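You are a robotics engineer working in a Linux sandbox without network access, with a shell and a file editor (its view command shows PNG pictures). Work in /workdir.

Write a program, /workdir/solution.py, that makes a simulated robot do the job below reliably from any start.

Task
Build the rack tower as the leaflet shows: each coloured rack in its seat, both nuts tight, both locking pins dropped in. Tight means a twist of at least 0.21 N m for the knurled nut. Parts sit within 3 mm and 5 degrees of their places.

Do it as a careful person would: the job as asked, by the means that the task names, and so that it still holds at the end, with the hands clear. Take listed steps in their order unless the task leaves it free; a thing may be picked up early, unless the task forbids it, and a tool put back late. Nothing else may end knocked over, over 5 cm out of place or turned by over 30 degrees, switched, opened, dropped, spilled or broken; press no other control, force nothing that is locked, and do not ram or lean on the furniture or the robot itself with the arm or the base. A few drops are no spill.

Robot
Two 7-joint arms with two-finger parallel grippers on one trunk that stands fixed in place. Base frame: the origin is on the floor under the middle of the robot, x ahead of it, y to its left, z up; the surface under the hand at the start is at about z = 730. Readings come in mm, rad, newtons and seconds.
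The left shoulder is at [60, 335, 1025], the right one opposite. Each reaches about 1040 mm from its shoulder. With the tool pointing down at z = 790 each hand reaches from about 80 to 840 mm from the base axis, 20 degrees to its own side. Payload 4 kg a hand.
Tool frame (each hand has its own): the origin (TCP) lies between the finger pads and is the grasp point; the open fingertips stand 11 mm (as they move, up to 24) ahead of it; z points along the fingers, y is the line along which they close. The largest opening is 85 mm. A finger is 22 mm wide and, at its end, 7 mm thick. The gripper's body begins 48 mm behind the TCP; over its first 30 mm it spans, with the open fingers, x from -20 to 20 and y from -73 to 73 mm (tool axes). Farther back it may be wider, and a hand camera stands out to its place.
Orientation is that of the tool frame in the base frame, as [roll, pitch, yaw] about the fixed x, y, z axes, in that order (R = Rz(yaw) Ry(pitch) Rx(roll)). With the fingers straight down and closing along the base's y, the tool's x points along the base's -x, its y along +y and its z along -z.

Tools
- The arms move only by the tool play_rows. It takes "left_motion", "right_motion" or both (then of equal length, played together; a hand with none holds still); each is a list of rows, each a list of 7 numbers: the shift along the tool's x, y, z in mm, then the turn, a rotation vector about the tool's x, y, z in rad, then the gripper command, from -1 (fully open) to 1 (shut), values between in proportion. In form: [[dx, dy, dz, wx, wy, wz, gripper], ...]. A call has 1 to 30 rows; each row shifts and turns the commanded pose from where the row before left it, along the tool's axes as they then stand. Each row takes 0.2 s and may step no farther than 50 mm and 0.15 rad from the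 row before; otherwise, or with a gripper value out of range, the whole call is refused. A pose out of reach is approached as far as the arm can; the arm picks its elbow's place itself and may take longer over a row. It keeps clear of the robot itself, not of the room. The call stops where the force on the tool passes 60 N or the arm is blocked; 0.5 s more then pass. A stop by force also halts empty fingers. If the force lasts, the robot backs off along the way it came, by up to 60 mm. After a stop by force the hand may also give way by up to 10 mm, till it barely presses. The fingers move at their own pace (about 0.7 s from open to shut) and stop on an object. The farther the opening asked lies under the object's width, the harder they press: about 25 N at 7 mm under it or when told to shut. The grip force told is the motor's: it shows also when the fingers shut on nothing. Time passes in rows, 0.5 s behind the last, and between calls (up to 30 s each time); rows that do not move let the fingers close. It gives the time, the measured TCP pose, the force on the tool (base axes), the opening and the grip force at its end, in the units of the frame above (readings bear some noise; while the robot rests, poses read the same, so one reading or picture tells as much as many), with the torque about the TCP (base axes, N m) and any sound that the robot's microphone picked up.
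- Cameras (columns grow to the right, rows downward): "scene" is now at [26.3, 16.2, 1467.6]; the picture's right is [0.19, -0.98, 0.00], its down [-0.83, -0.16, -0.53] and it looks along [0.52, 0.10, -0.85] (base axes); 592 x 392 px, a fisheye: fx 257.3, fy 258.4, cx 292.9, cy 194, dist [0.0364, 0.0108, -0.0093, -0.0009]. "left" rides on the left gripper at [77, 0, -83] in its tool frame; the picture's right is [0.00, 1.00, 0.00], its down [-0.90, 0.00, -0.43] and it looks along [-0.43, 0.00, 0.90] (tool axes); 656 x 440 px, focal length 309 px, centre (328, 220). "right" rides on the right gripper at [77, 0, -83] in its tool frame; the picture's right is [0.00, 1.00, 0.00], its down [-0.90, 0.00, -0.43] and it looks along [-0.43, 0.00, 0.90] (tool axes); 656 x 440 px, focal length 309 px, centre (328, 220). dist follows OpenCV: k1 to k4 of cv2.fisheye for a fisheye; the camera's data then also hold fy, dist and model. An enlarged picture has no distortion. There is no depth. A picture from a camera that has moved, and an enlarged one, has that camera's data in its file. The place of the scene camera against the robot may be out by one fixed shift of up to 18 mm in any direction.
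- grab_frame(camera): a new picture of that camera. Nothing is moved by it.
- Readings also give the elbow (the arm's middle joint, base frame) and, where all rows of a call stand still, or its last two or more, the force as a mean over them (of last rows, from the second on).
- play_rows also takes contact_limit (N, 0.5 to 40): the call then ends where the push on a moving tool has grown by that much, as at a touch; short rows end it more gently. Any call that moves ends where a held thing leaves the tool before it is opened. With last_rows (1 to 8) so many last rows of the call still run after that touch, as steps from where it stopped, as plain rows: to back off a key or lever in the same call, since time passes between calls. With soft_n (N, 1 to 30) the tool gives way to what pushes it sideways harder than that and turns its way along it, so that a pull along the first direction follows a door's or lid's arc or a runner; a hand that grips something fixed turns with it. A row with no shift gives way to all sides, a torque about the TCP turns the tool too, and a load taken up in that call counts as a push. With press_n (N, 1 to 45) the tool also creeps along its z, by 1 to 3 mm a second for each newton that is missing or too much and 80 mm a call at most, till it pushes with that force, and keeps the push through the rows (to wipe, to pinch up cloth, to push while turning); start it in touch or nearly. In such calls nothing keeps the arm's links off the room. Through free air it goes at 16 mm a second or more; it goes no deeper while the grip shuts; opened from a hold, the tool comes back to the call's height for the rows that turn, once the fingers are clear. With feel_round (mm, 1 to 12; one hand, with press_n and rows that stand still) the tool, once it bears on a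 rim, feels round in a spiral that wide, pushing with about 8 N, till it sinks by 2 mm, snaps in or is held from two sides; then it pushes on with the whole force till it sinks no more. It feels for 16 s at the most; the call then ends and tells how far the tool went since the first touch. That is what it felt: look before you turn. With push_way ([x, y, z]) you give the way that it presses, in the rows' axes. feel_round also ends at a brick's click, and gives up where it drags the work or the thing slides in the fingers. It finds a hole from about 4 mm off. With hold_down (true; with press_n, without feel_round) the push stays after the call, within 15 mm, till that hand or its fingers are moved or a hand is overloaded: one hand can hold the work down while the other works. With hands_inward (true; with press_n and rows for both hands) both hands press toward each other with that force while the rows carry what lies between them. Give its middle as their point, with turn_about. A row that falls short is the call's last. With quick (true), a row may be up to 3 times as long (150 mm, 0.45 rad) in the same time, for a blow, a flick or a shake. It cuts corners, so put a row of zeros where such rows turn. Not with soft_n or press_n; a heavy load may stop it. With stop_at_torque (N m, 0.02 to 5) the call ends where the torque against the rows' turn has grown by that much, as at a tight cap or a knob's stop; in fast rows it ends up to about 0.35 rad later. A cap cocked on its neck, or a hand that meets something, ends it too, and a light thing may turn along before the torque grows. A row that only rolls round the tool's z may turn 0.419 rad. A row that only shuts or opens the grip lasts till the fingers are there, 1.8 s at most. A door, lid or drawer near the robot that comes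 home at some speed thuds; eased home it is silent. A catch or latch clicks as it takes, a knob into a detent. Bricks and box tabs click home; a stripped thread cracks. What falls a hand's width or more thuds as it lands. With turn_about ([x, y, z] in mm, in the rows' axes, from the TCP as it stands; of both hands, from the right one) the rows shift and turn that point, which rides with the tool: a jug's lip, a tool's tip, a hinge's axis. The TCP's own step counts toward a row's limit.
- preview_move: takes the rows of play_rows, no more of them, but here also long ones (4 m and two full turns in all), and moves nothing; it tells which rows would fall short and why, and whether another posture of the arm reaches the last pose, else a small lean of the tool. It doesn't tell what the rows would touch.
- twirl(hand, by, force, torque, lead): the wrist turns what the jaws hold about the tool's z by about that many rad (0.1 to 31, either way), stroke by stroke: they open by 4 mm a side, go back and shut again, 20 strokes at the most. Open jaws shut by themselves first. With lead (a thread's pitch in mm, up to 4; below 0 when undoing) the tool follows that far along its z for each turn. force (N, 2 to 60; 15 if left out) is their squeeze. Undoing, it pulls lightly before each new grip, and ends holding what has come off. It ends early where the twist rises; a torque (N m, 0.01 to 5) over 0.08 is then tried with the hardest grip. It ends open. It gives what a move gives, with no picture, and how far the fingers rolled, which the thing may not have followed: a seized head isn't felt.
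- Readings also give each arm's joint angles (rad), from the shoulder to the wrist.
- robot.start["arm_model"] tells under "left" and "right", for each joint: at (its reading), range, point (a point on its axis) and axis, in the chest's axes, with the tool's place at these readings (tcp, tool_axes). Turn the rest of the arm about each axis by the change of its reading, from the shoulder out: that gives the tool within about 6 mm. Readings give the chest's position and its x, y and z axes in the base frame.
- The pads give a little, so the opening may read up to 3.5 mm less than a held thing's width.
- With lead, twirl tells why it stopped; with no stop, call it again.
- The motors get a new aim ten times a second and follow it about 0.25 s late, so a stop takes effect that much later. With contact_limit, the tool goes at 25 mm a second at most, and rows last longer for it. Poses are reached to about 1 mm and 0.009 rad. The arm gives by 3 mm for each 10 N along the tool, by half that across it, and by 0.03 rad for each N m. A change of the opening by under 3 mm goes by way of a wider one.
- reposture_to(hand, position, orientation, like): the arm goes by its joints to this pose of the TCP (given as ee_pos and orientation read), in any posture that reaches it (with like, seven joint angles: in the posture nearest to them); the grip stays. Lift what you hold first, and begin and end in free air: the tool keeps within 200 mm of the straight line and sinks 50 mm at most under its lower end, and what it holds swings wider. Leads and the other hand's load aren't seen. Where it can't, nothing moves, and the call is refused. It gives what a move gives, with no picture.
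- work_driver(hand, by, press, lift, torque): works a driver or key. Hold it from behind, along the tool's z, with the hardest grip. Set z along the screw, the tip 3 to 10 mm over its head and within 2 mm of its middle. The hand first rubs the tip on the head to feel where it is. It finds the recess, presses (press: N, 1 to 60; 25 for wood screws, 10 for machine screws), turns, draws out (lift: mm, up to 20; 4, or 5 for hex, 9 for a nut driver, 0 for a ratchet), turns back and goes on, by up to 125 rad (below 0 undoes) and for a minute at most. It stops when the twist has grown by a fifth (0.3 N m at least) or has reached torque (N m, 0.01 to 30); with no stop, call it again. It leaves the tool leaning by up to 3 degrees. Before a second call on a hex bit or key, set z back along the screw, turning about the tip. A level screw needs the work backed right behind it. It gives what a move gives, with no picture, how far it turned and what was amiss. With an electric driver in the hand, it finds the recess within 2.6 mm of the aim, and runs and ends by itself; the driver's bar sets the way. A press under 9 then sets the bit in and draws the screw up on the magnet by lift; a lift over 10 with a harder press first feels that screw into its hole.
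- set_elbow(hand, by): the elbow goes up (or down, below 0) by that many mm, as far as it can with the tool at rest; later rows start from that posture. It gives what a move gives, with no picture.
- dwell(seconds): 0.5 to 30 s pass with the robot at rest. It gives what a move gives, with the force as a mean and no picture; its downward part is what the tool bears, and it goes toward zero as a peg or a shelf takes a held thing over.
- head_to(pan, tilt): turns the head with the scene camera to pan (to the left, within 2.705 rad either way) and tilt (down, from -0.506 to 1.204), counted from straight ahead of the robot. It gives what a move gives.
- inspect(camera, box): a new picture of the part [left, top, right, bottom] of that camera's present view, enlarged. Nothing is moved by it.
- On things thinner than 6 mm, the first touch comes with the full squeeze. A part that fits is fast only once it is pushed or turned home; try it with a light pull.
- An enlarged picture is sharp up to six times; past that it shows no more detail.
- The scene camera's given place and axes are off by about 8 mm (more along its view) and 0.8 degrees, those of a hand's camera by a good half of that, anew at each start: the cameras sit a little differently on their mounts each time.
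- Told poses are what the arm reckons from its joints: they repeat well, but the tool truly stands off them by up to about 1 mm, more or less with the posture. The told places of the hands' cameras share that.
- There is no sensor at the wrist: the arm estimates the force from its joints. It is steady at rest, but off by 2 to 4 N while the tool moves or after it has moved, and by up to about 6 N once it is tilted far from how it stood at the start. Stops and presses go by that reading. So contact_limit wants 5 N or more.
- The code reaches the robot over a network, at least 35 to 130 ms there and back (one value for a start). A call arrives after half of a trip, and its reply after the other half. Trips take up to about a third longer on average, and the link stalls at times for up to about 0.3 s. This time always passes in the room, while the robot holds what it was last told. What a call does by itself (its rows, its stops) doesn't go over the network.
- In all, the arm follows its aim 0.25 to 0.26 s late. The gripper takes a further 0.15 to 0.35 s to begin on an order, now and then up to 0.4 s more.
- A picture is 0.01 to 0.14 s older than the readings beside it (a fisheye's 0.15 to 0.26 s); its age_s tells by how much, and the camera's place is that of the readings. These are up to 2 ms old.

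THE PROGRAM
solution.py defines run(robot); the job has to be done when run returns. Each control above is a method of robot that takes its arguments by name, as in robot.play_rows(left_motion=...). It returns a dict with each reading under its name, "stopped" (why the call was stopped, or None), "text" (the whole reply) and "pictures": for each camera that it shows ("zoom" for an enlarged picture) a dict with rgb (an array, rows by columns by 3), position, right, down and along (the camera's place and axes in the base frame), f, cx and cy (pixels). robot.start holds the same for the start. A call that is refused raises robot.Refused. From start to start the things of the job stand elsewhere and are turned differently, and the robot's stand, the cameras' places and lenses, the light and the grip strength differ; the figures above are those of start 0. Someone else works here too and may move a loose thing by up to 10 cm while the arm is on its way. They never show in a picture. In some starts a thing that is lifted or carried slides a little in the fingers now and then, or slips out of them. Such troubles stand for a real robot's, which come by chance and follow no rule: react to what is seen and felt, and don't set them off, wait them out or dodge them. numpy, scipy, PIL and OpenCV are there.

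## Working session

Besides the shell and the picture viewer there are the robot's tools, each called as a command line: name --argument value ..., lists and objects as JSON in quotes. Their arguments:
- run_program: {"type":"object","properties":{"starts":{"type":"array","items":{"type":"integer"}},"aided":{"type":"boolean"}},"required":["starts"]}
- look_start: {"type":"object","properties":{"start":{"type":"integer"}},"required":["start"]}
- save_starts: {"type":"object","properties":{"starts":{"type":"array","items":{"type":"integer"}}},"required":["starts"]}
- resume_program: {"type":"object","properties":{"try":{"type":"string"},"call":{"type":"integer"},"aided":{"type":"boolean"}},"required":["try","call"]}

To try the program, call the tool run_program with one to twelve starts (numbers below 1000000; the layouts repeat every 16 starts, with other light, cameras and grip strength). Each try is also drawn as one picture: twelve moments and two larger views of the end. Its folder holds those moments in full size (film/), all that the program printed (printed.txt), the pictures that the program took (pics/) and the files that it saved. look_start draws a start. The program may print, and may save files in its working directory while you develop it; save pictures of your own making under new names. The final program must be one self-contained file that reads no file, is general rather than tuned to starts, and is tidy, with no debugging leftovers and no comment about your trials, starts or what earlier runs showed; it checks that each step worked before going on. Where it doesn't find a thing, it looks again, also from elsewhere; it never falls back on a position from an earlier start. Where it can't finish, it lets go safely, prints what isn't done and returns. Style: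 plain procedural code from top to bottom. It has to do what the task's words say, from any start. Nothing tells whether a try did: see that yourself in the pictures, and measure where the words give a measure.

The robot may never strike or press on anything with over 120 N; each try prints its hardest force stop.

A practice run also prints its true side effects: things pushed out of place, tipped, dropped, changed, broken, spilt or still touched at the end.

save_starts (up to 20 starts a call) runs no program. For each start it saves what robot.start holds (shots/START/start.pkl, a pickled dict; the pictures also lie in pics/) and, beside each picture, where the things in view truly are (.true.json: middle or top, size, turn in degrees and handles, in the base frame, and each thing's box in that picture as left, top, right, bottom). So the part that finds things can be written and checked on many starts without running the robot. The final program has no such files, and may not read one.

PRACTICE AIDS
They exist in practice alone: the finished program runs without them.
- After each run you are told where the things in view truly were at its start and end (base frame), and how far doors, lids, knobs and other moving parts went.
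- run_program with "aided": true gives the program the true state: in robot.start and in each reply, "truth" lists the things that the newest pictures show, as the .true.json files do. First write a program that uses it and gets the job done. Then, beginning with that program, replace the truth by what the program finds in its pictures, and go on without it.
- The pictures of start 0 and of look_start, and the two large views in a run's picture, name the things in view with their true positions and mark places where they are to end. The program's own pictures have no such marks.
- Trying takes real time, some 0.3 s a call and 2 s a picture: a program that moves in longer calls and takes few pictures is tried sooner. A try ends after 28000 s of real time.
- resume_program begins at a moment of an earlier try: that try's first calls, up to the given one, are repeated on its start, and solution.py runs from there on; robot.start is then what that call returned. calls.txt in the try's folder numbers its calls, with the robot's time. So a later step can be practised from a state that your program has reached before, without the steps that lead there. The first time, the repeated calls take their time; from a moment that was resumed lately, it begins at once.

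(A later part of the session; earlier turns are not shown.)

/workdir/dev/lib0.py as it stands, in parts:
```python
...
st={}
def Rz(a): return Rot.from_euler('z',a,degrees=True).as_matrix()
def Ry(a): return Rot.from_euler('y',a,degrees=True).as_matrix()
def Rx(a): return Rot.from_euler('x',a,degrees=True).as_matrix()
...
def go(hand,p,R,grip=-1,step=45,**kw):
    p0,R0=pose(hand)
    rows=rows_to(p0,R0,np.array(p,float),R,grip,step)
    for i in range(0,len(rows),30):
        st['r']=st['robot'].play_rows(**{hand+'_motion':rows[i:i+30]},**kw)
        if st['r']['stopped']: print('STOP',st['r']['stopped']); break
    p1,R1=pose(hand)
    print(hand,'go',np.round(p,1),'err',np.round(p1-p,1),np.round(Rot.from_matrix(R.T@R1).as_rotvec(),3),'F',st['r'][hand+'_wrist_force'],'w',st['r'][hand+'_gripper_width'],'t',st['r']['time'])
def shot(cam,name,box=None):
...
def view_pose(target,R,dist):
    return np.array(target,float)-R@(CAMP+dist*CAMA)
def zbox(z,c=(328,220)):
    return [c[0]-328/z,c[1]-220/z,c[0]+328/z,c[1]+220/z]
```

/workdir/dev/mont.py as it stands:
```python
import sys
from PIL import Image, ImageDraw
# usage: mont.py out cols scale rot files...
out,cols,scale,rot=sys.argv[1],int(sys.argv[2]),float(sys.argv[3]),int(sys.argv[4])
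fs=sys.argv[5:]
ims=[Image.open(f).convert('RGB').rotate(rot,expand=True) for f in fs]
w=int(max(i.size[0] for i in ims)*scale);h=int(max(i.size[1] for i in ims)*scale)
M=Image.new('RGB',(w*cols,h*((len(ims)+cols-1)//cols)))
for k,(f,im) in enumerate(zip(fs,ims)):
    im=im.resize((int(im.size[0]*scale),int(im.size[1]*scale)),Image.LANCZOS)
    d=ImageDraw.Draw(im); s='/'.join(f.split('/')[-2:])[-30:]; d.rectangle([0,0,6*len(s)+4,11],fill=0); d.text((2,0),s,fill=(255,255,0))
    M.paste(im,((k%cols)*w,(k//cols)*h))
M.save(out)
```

View /workdir/view/a.png

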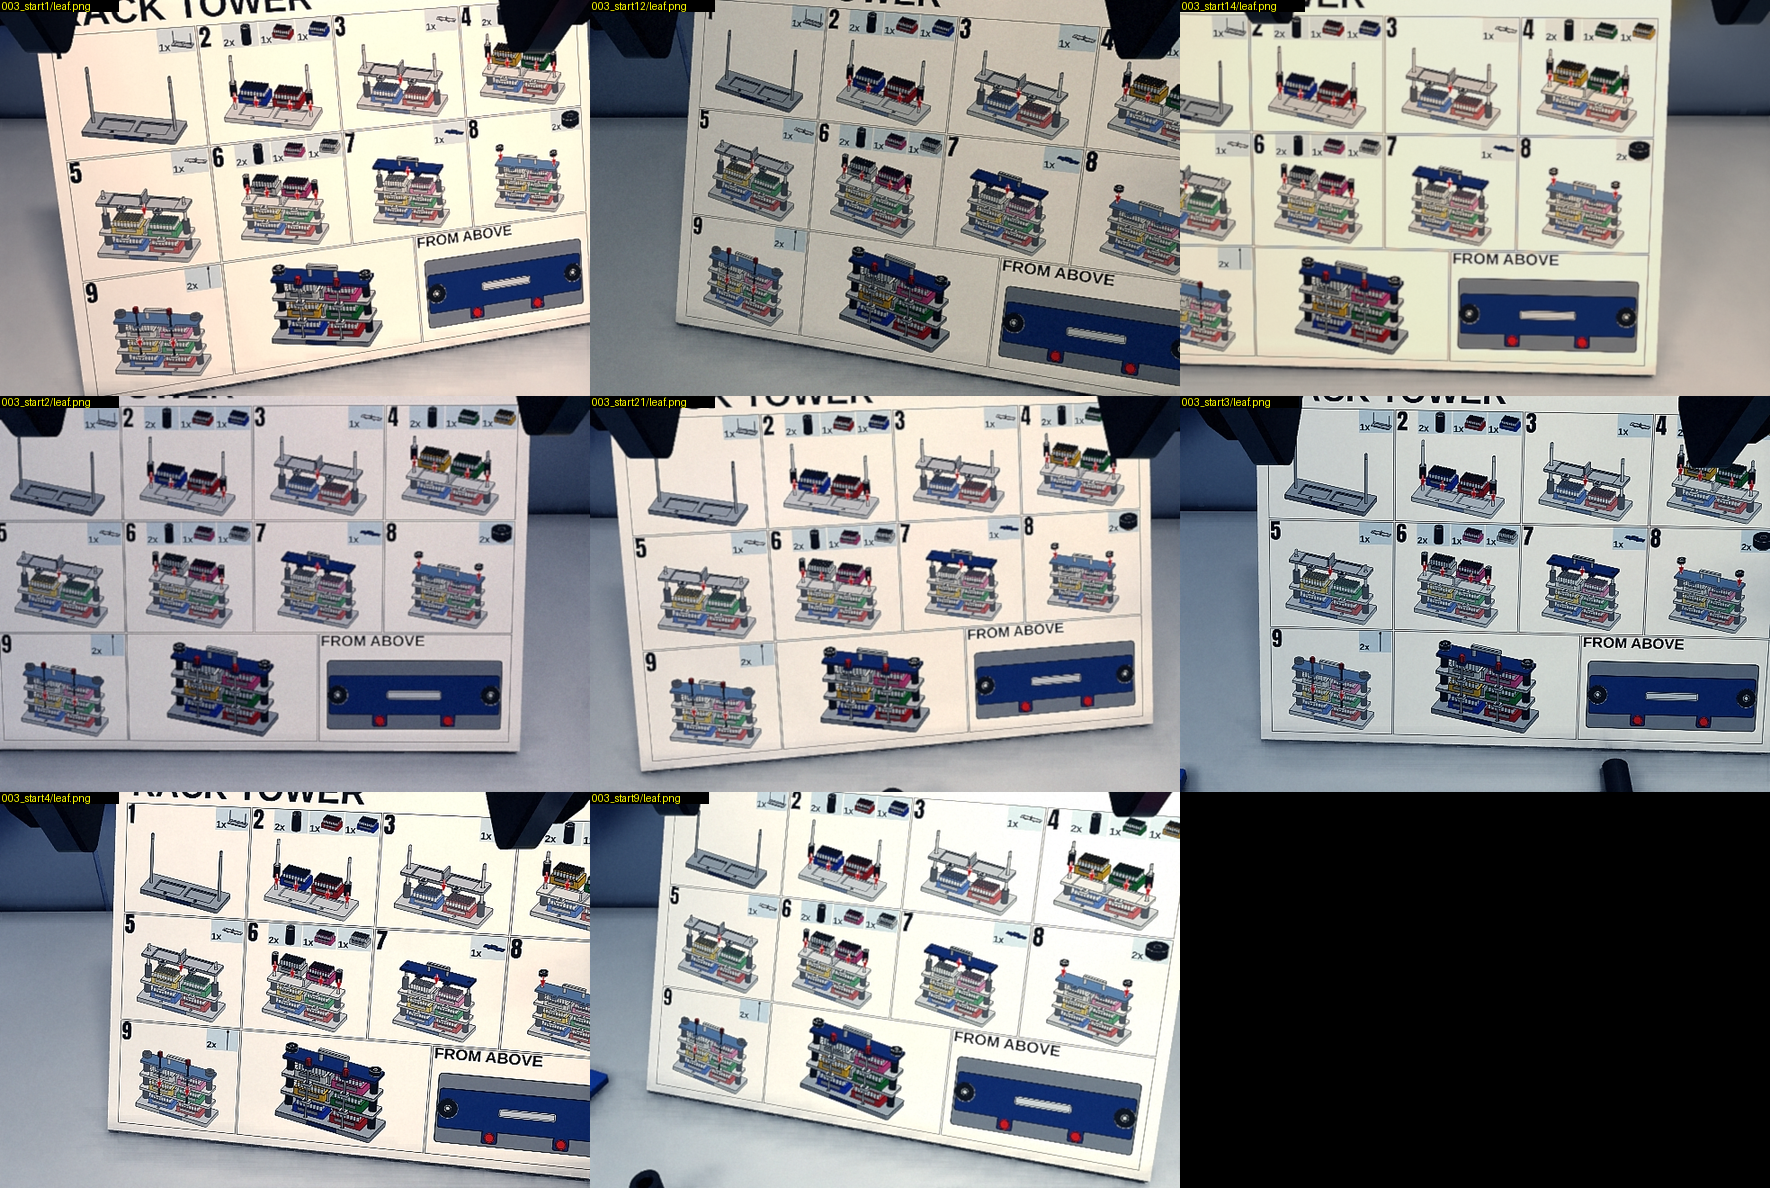

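```bash
cd /workdir; cat dev/lib0.py - > solution.py <<'EOF'
def run(robot):
    st['r']=robot.start; st['robot']=robot
    def look(hand,name,target,R,dist,z):
        p=view_pose(target,R,dist)
        go(hand,p,R)
        shot(hand,name,zbox(z) if z>1 else None)
    go('right',[420,-300,1100],D)
    TOP=Ry(25.5)@D
    look('left','base_top',[560,95,750],TOP,370,1.8)
    look('left','base_d',[560,95,780],D,380,1.5)
    look('left','base_f',[560,95,830],Ry(-35)@D,330,1.6)
    shot('left','rod_l',zbox(6,(328+108,220+75)))
    look('left','nut',[395,160,745],D,230,6)
    look('left','nut_top',[395,160,745],TOP,230,6)
    look('left','nut_f',[395,160,745],Ry(-30)@D,250,6)
    look('left','shelf_top',[431,370,760],TOP,270,1.8)
    look('left','shelf_d',[431,370,760],D,270,1.8)
    look('left','shelf_f',[431,370,760],Ry(-35)@D,280,1.8)
    look('left','shelf_s',[431,370,760],Rz(-50)@Ry(-25)@D,290,1.8)
    look('left','top_top',[676,442,760],Rz(18)@TOP,270,1.8)
    look('left','top_f',[676,442,760],Rz(18)@Ry(-35)@D,280,1.8)
    look('left','top_s',[676,442,760],Rz(-30)@Ry(-25)@D,280,1.8)
    go('left',[420,350,1100],D)
    look('right','rack_top',[468,-242,780],Rz(-31)@TOP,230,3.5)
    look('right','rack_f',[468,-242,760],Rz(-31)@Ry(-35)@D,260,4)
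    look('right','rack_s',[468,-242,760],Rz(59)@Ry(-25)@D,260,4)
    go('right',[420,-300,1050],D)
    look('right','pin_f',[615,-326,830],Rz(-50)@Ry(-35)@D,330,2)
    look('right','pin_top',[615,-326,830],D,330,3)
    go('right',[450,-200,1050],D)
    look('right','spacer_d',[450,50,760],D,250,6)
    look('right','spacer_f',[450,50,760],Ry(-35)@D,250,5)
EOF
```

```text
(no output)
```

run_program --starts '[0]' --aided true

```text
start 0: the program ran to its end; ended at 61 s after 45 calls; force stops 0; side effects: none; picture: runs/004_start0/film.png
truly, at the start (base frame, mm): blue half rack middle [728.0, -249.0, 756.0], turned -172.0 degrees; tower spacer middle [580.0, -94.0, 759.0], turned -138.0 degrees; red half rack middle [345.0, -109.0, 758.0], turned 65.0 degrees; tower spacer middle [389.0, 65.0, 759.0], turned 82.0 degrees; tower shelf middle [431.0, 370.0, 763.0], turned -90.0 degrees; yellow half rack middle [672.0, -137.0, 760.0], turned -167.0 degrees; tower spacer middle [315.0, 43.0, 751.0], turned -97.0 degrees; green half rack middle [468.0, -242.0, 760.0], turned 59.0 degrees; tower spacer middle [329.0, 304.0, 751.0], turned -10.0 degrees; tower shelf middle [536.0, 370.0, 763.0], turned -90.0 degrees; white half rack middle [602.0, -236.0, 760.0], turned -113.0 degrees; tower spacer middle [450.0, 50.0, 759.0], turned -32.0 degrees; pink half rack middle [540.0, -423.0, 752.0], turned -10.0 degrees; tower spacer middle [624.0, 237.0, 759.0], turned -40.0 degrees; tower top plate middle [676.0, 442.0, 766.0], turned 108.0 degrees; locking pin middle [594.0, -326.0, 831.0], turned -90.0 degrees
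truly, at the end (base frame, mm): blue half rack middle [728.0, -249.0, 756.0], turned -172.0 degrees; tower spacer middle [580.0, -94.0, 759.0], turned -138.0 degrees; red half rack middle [345.0, -109.0, 758.0], turned 65.0 degrees; tower spacer middle [389.0, 65.0, 759.0], turned 82.0 degrees; tower shelf middle [431.0, 370.0, 763.0], turned -90.0 degrees; yellow half rack middle [672.0, -137.0, 760.0], turned -167.0 degrees; tower spacer middle [315.0, 43.0, 751.0], turned -97.0 degrees; green half rack middle [468.0, -242.0, 760.0], turned 59.0 degrees; tower spacer middle [329.0, 304.0, 751.0], turned -10.0 degrees; tower shelf middle [536.0, 370.0, 763.0], turned -90.0 degrees; white half rack middle [602.0, -236.0, 760.0], turned -113.0 degrees; tower spacer middle [450.0, 50.0, 759.0], turned -32.0 degrees; tower spacer middle [624.0, 237.0, 759.0], turned -40.0 degrees; tower top plate middle [676.0, 442.0, 766.0], turned 108.0 degrees; locking pin middle [594.0, -326.0, 831.0], turned -90.0 degrees; locking pin middle [654.0, -326.0, 831.0], turned -90.0 degrees
0.5  0.5] [-0.004 -0.002 -0.002] F [-1.1, 2.3, 2.4] w 85.3 t 1.2
left go [ 593.5   95.  1011.8] err [-27.4   7.7   6.7] [ 0.003 -0.083 -0.003] F [-1.5, 0.2, 1.6] w 85.3 t 3.2
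left go [ 473.2   95.  1039.8] err [-0.5  0.   0.3] [-0.002 -0.002  0.002] F [0.0, 0.0, -1.7] w 85.3 t 5.3
left go [383.4  95.  968.4] err [0.3 0.  0.6] [ 0.     0.002 -0.   ] F [1.4, -1.0, -1.6] w 85.3 t 7.5
left go [372.9 160.  869.5] err [-0.1  0.2 -0.6] [0.006 0.    0.006] F [-0.6, 0.4, 1.1] w 85.3 t 9.8
left go [428.6 160.  866.9] err [-1.   0.1  0.5] [-0.    -0.    -0.003] F [-1.6, 0.1, 0.6] w 85.3 t 11.5
left go [297.1 160.  853. ] err [14.7  0.1  1.5] [-0.     0.105 -0.001] F [1.8, -0.1, -1.7] w 85.3 t 14.7
left go [464.6 370.  921.9] err [-0.1  0.   0.5] [ 0.007 -0.004  0.003] F [-0.6, -0.2, 0.2] w 85.3 t 18.1
left go [391.6 370.  920.5] err [-0.  -0.4  0.2] [-0.016 -0.     0.   ] F [0.4, -0.5, -0.7] w 85.3 t 19.9
left go [298.  370.  873.8] err [39.1  0.6 20.4] [-0.002  0.255  0.004] F [1.9, 0.1, -1.6] w 85.3 t 21.6
left go [354.5 461.1 901.6] err [-0.5  0.7 -1.5] [-0.001 -0.009 -0.005] F [-0.6, -0.2, -0.2] w 85.3 t 24.7
left go [707.9 452.4 921.9] err [-55.   -0.2  -3.2] [-0.001 -0.124  0.182] F [-0.6, 0.2, 0.8] w 85.3 t 28.7
left go [549.5 400.9 873.8] err [ 0.  -0.3  0.2] [-0.001  0.002 -0.   ] F [1.8, 0.8, -2.9] w 85.3 t 32.1
left go [579.7 497.6 895.2] err [-0.3  0.9 -0.5] [-0.     0.003 -0.002] F [0.0, -0.9, -1.9] w 85.3 t 35.9
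left go [ 420  350 1100] err [-0.1  0.1  0.4] [-0.007 -0.012  0.002] F [0.0, -0.6, -2.1] w 85.3 t 38.3
right go [ 496.8 -259.3  901.9] err [ 0.2  0.2 -0.5] [0.001 0.002 0.001] F [-2.6, 1.9, 1.2] w 85.3 t 40.0
right go [ 368.9 -182.4  864. ] err [ 0.1 -0.1  0.1] [-0.003 -0.005  0.   ] F [1.4, 0.2, 1.2] w 85.3 t 43.0
right go [ 418.7 -324.1  882.5] err [-38.2 109.1 -14. ] [ 0.607 -0.104  1.05 ] F [0.3, 2.6, 1.5] w 85.3 t 44.8
right go [ 420 -300 1050] err [-0.1  0.   0.1] [-0.011 -0.003 -0.009] F [0.1, 0.5, -0.2] w 85.3 t 48.6
right go [ 501.5 -190.7  968.4] err [ 0.3 -0.8 -0.9] [ 0.008 -0.005  0.002] F [-1.2, -0.2, 1.6] w 85.3 t 51.1
right go [ 549.8 -326.  1044.7] err [ 0.1 -0.7  0.1] [-0.002 -0.007  0.002] F [-1.0, 2.7, 0.3] w 85.3 t 54.0
right go [ 450 -200 1050] err [-1.   0.2  0.3] [0.004 0.002 0.004] F [-0.2, 0.3, 1.7] w 85.3 t 55.7
right go [419.2  50.  902.5] err [ 0.2 -0.5  0.7] [ 0.002 -0.    -0.004] F [-0.7, 1.8, 0.1] w 85.3 t 58.5
right go [343.1  50.  859.1] err [-0.6  0.4 -0.1] [-0.     0.002  0.   ] F [1.3, 0.1, 3.5] w 85.3 t 61.2
```

```bash
cd /workdir; d=runs/004_start0; python3 dev/mont.py view/a.png 2 1 180 $d/{base_top,base_d,base_f,rod_l,nut,nut_f}.png;  python3 dev/mont.py view/b.png 2 1 180 $d/{shelf_top,shelf_f,shelf_s,top_top,top_f,top_s}.png; python3 dev/mont.py view/c.png 2 1 180 $d/{rack_top,rack_f,pin_f,pin_top,spacer_d,spacer_f}.png
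```

```text
(no output)
```

View /workdir/view/a.png

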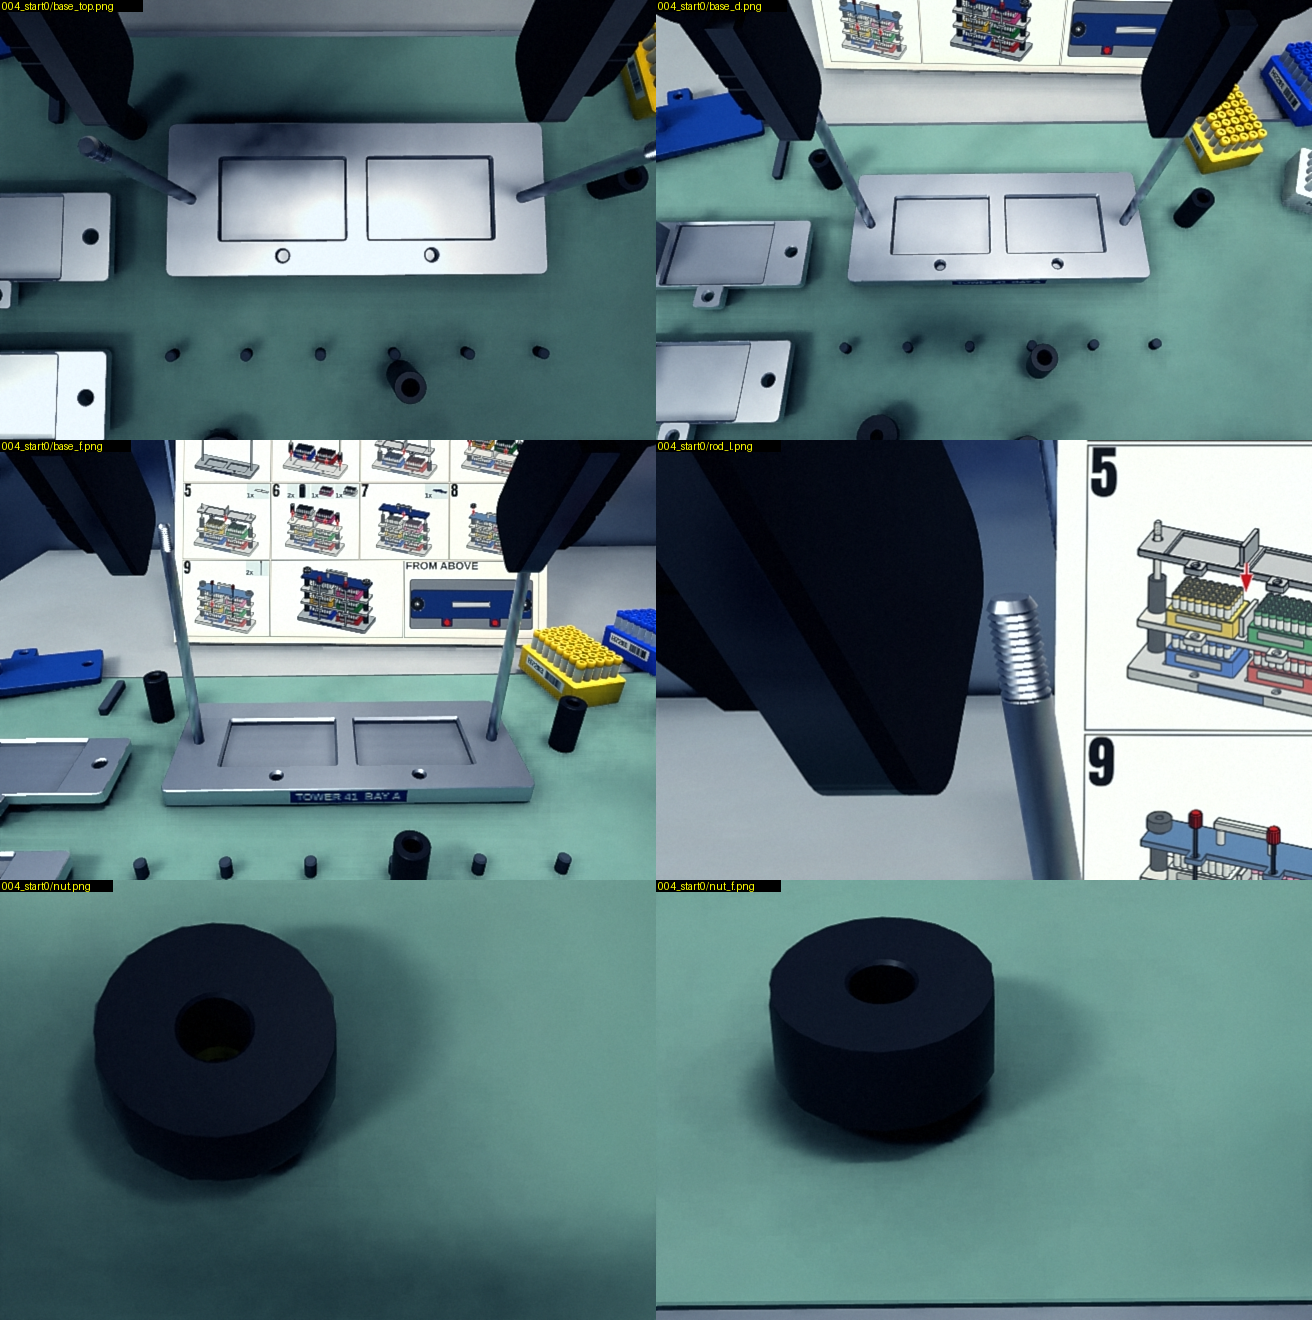

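View /workdir/view/b.png

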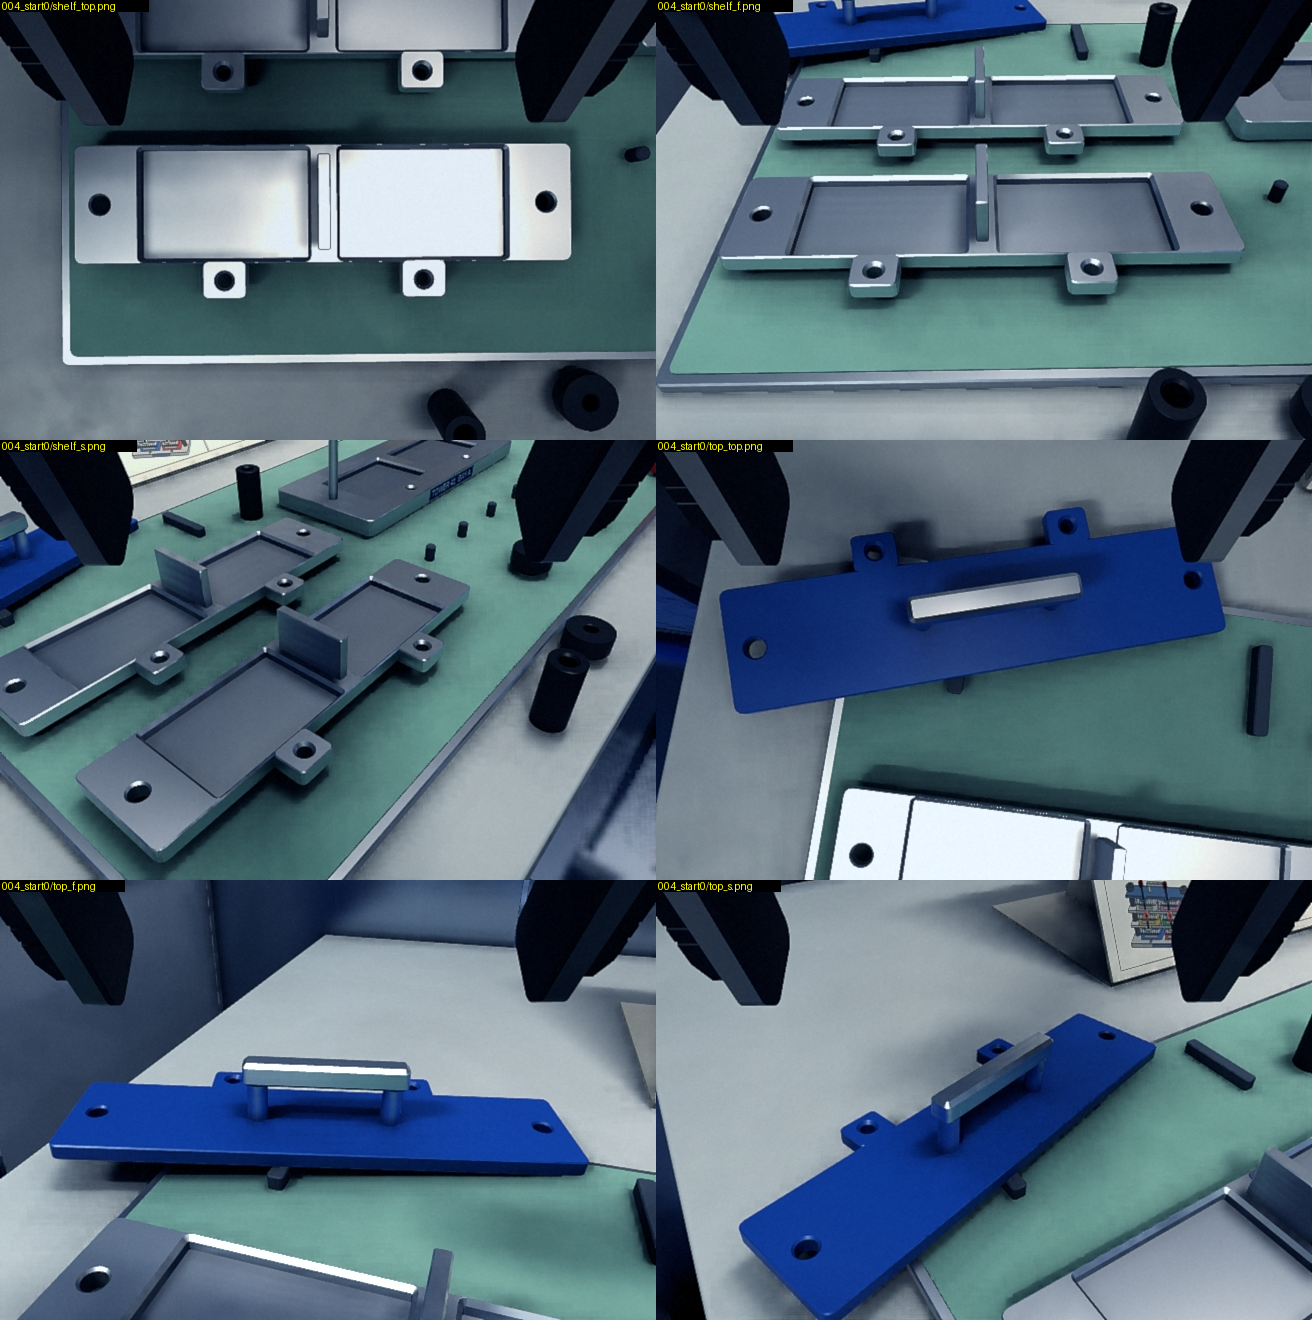

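View /workdir/view/c.png

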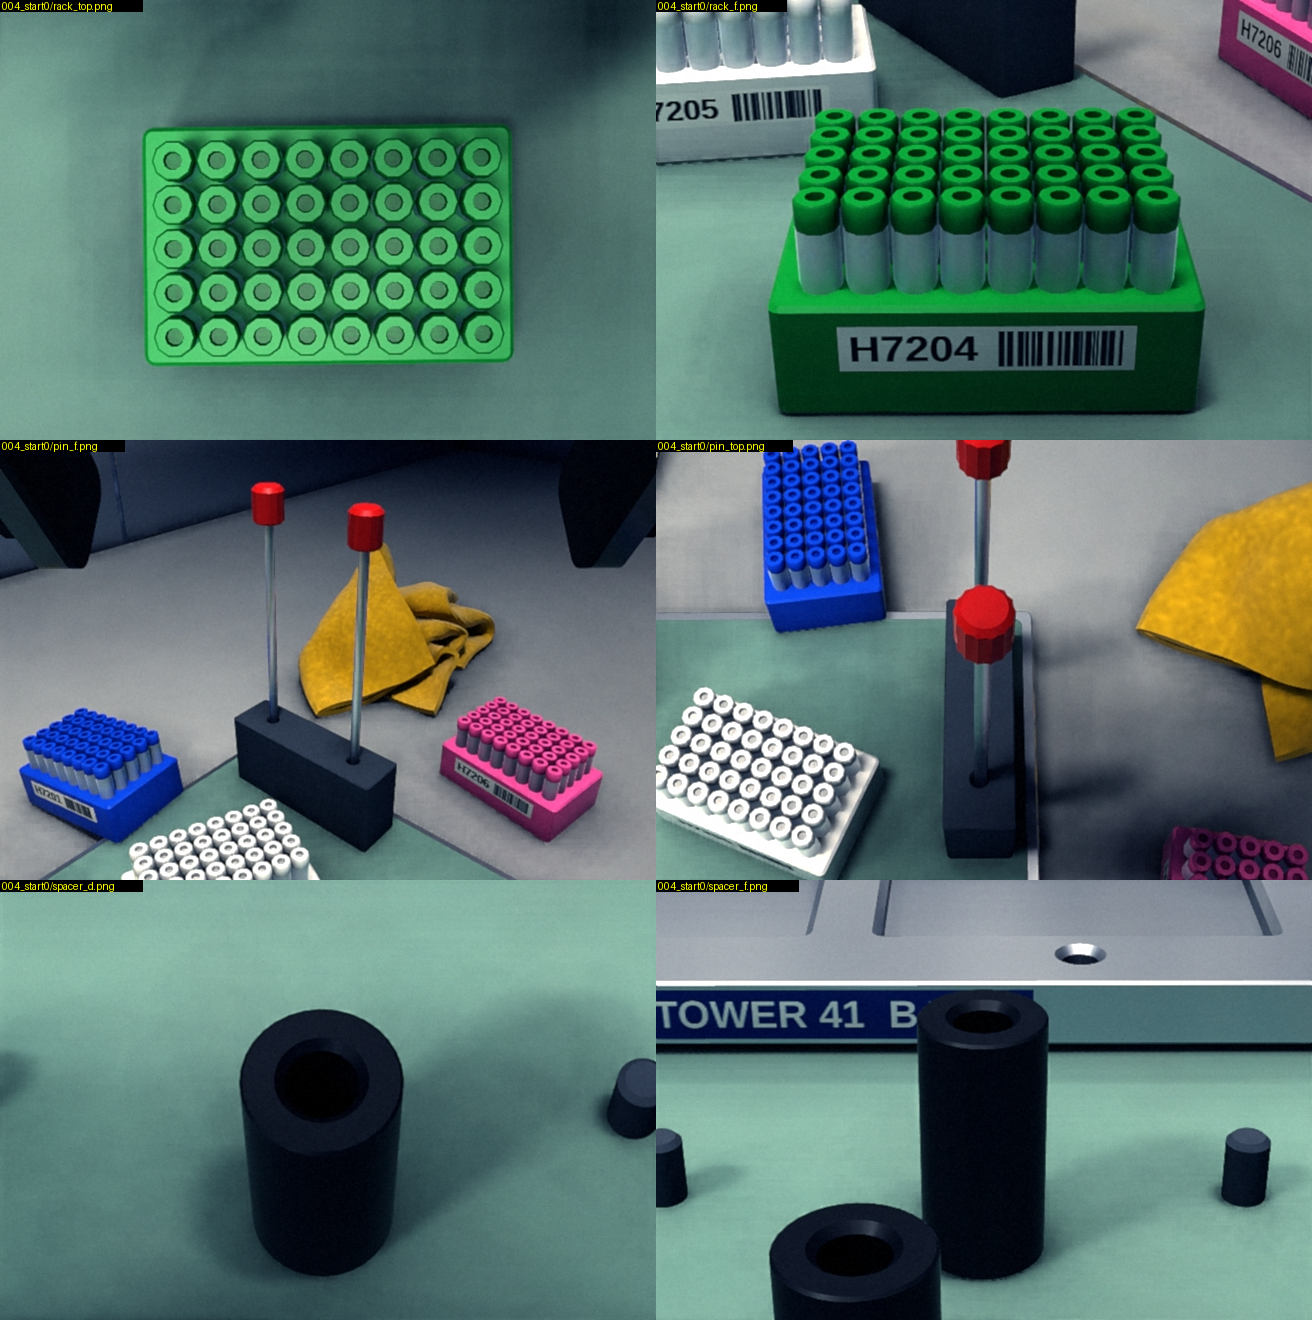

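```bash
cd /workdir; cat > dev/util.py <<'EOF'
import numpy as np, pickle, cv2
from PIL import Image
def load(path):
    p=pickle.load(open(path+'.pkl','rb')); p['rgb']=np.array(Image.open(path+'.png').convert('RGB')); return p
def ortho(p,z,x0,x1,y0,y1,res):
    xs=np.arange(x1,x0,-res); ys=np.arange(y1,y0,-res)
    X,Y=np.meshgrid(xs,ys,indexing='ij')
    d=np.stack([X,Y,np.full_like(X,z)],-1)-p['position']
    w=d@p['along']; u=p['f']*(d@p['right'])/w+p['cx']-.5; v=p['f']*(d@p['down'])/w+p['cy']-.5
    return cv2.remap(p['rgb'],u.astype('f4'),v.astype('f4'),cv2.INTER_CUBIC)
def grid(im,x1,y1,res,step=10):
    im=im.copy()
    for i in range(0,im.shape[0],int(step/res)):
        cv2.line(im,(0,i),(8,i),(255,255,0)); cv2.putText(im,str(int(x1-i*res)),(10,i+4),0,0.35,(255,255,0))
    for j in range(0,im.shape[1],int(step/res)):
        cv2.line(im,(j,0),(j,8),(255,255,0)); cv2.putText(im,str(int(y1-j*res)),(j-10,20),0,0.35,(255,255,0))
    return im
EOF
python3 -c "
import sys; sys.path.insert(0,'dev')
from util import *
a=grid(ortho(load('runs/004_start0/base_top'),750,490,630,-60,250,0.2),630,250,0.2)
b=grid(ortho(load('runs/004_start0/shelf_top'),754,375,485,215,525,0.2),485,525,0.2)
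Image.fromarray(np.vstack([a,b])).save('view/a.png')
import pickle
ims=[]
for i in range(16):
    s=pickle.load(open(f'shots/{i}/start.pkl','rb'))
    L=ortho(s['pictures']['left'],750,230,800,-450,600,2.4); R=ortho(s['pictures']['right'],750,230,800,-450,600,2.4)
    m=(s['left_ee_pos'][1]+s['right_ee_pos'][1])/2; j=int((600-m)/2.4)
    L[:,j:]=R[:,j:]; cv2.putText(L,str(i),(5,230),0,0.6,(255,255,0)); ims.append(L)
Image.fromarray(np.vstack([np.hstack(ims[k*4:k*4+4]) for k in range(4)])).save('view/b.png')
"
```

```text
(no output)
```

View /workdir/view/a.png

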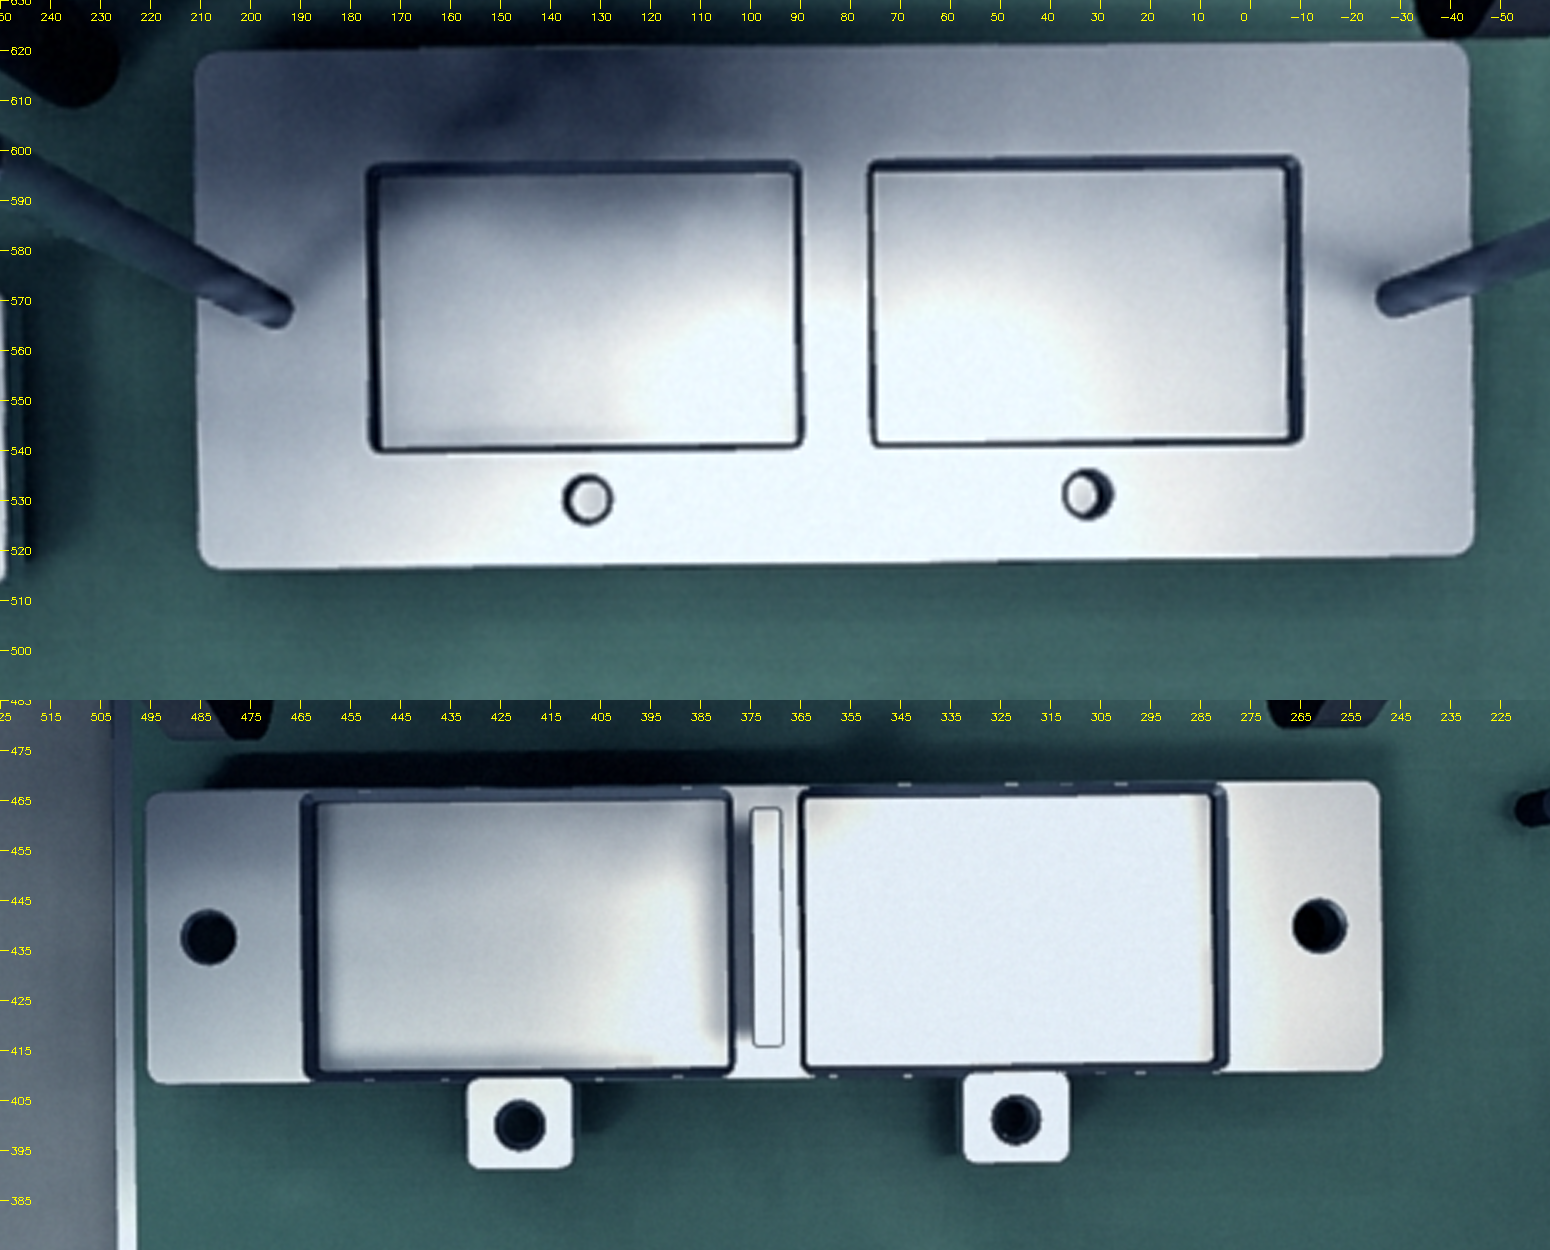

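View /workdir/view/b.png

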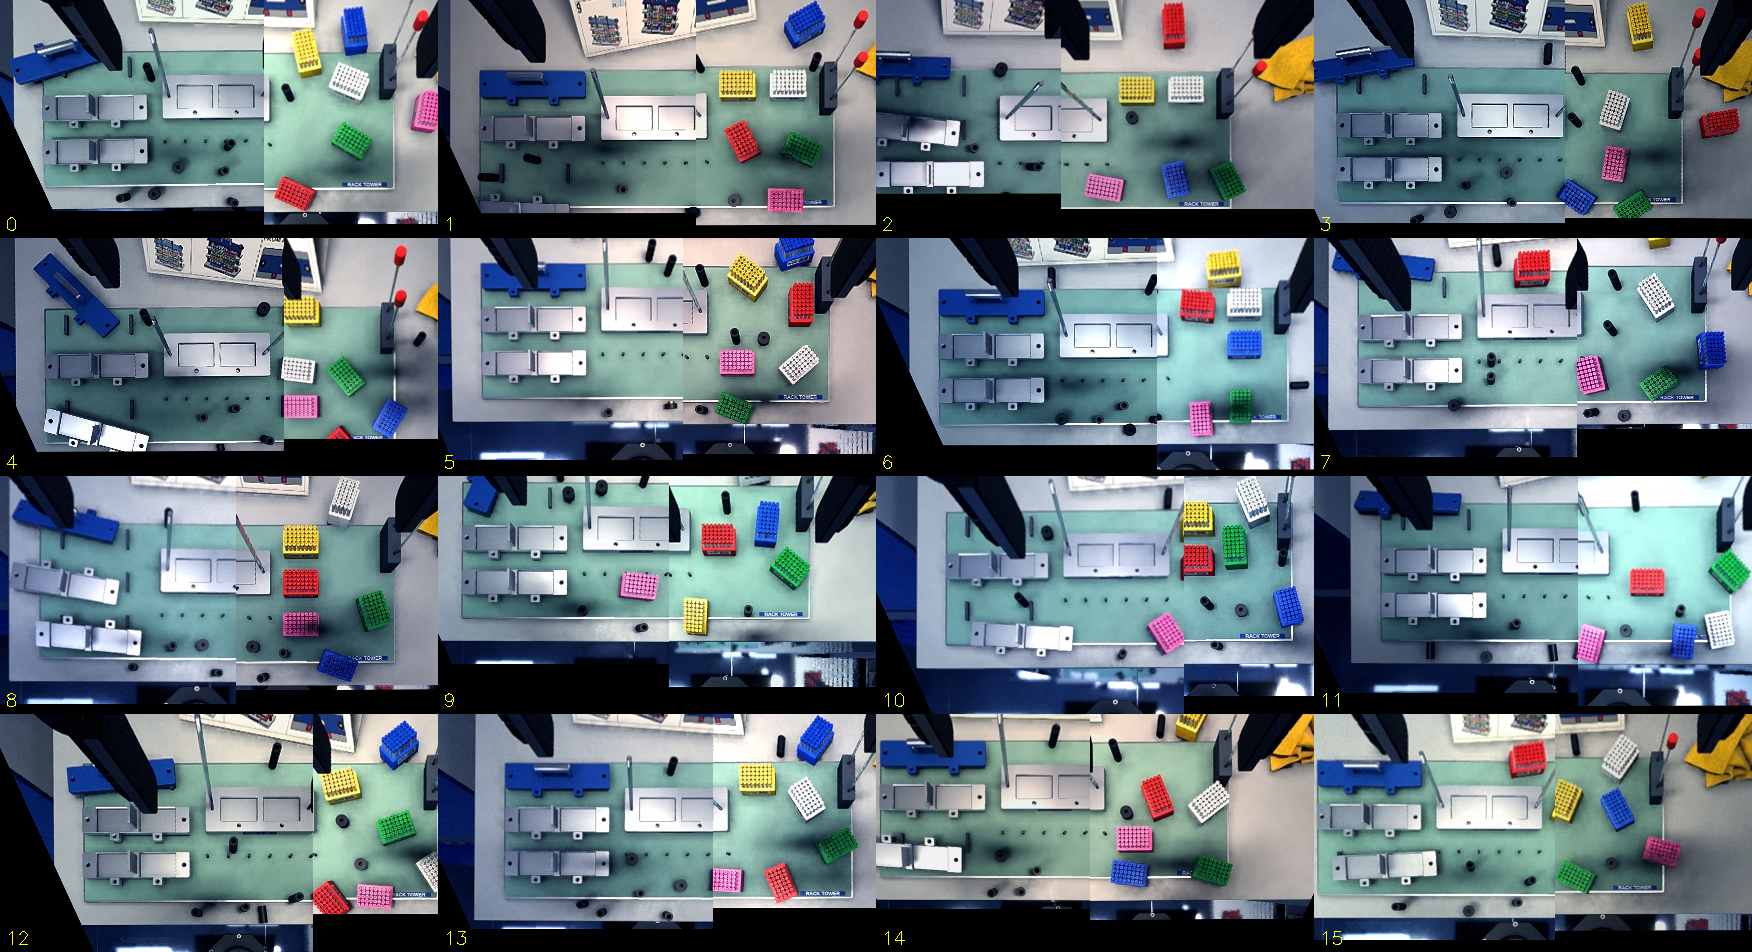

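```bash
cd /workdir; cat dev/lib0.py - > solution.py <<'EOF'
def run(robot):
    st['r']=robot.start; st['robot']=robot
    pin=[t for t in robot.start['truth'] if t['name']=='locking pin'][0]['centre']
    ox,oy=pin[0]-594,pin[1]+326
    B=np.array([570+ox,80+oy,750.])
    def turn(hand,a):
        n=int(np.ceil(abs(a)/23))
        st['r']=robot.play_rows(**{hand+'_motion':[[0,0,0,0,0,float(-np.radians(a)/n),-1]]*n})
        print(hand,'turn',a,st['r']['stopped'],st['r'][hand+'_joint angles'], [v for k,v in st['r'].items() if 'allow' in k])
    def look(hand,name,target,R,dist,z):
        p=view_pose(target,R,dist)
        go(hand,p,R)
        shot(hand,name,zbox(z) if z>1 else None)
    go('right',[420,-300,1100],D)
    look('left','l0',B+[0,0,40],D,340,1.3)
    look('left','l1',B+[0,0,40],Ry(-25)@D,340,1.3)
    look('left','l2',B+[0,0,40],Rz(-40)@Rx(-10)@D,340,1.3)
    look('left','l3',B+[0,0,40],Rz(-90)@D,380,1.)
    look('left','l4',B+[0,0,40],Rz(-90)@Ry(-25)@D,340,1.)
    go('left',[450,200,1050],D)
    look('left','l5',B+[0,0,40],Rz(50)@D,360,1.)
    look('left','l6',B+[0,0,40],Rz(120)@D,360,1.)
    go('left',[450,200,1050],Rz(20)@D)
    # fingers
    go('left',[400,100,930],D)
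    for w in (85,60,30,6):
        g=1-2*w/85
        st['r']=robot.play_rows(left_motion=[[0,0,0,0,0,0,g]])
        print(w,st['r']['left_gripper_width'],st['r']['left_ee_pos'],st['r']['time'])
        shot('left',f'fing{w}')
    # chain of small moves
    for k in range(4):
        st['r']=robot.play_rows(left_motion=[[0,0,0,0,0,0,-1]]*2); print(st['r']['left_ee_pos'],st['r']['left_orientation'])
    for k in range(4):
        st['r']=robot.play_rows(left_motion=[[0.5,0,0,0,0,0,-1]]*1); print(st['r']['left_ee_pos'],st['r']['left_orientation'])
    print(robot.preview_move(left_motion=[[-600,0,0,0,0,0,-1]]))
    go('left',[450,120,900],D)
    R=Rz(90)@Ry(-50)@D
    go('right',[450,-200,1050],Rz(-90)@D)
    for k in range(2): turn('right',-90)
    go('right',view_pose([450,120,980],R,380),R)
    shot('right','side_open')
    st['r']=robot.play_rows(left_motion=[[0,0,0,0,0,0,0.55]])
    shot('right','side_20')
    go('left',[450,120,900],Rz(-90)@D,0.55)
    shot('right','back_20')
    st['r']=robot.play_rows(left_motion=[[0,0,0,0,0,0,-1]])
    shot('right','back_open')
EOF
```

```text
(no output)
```

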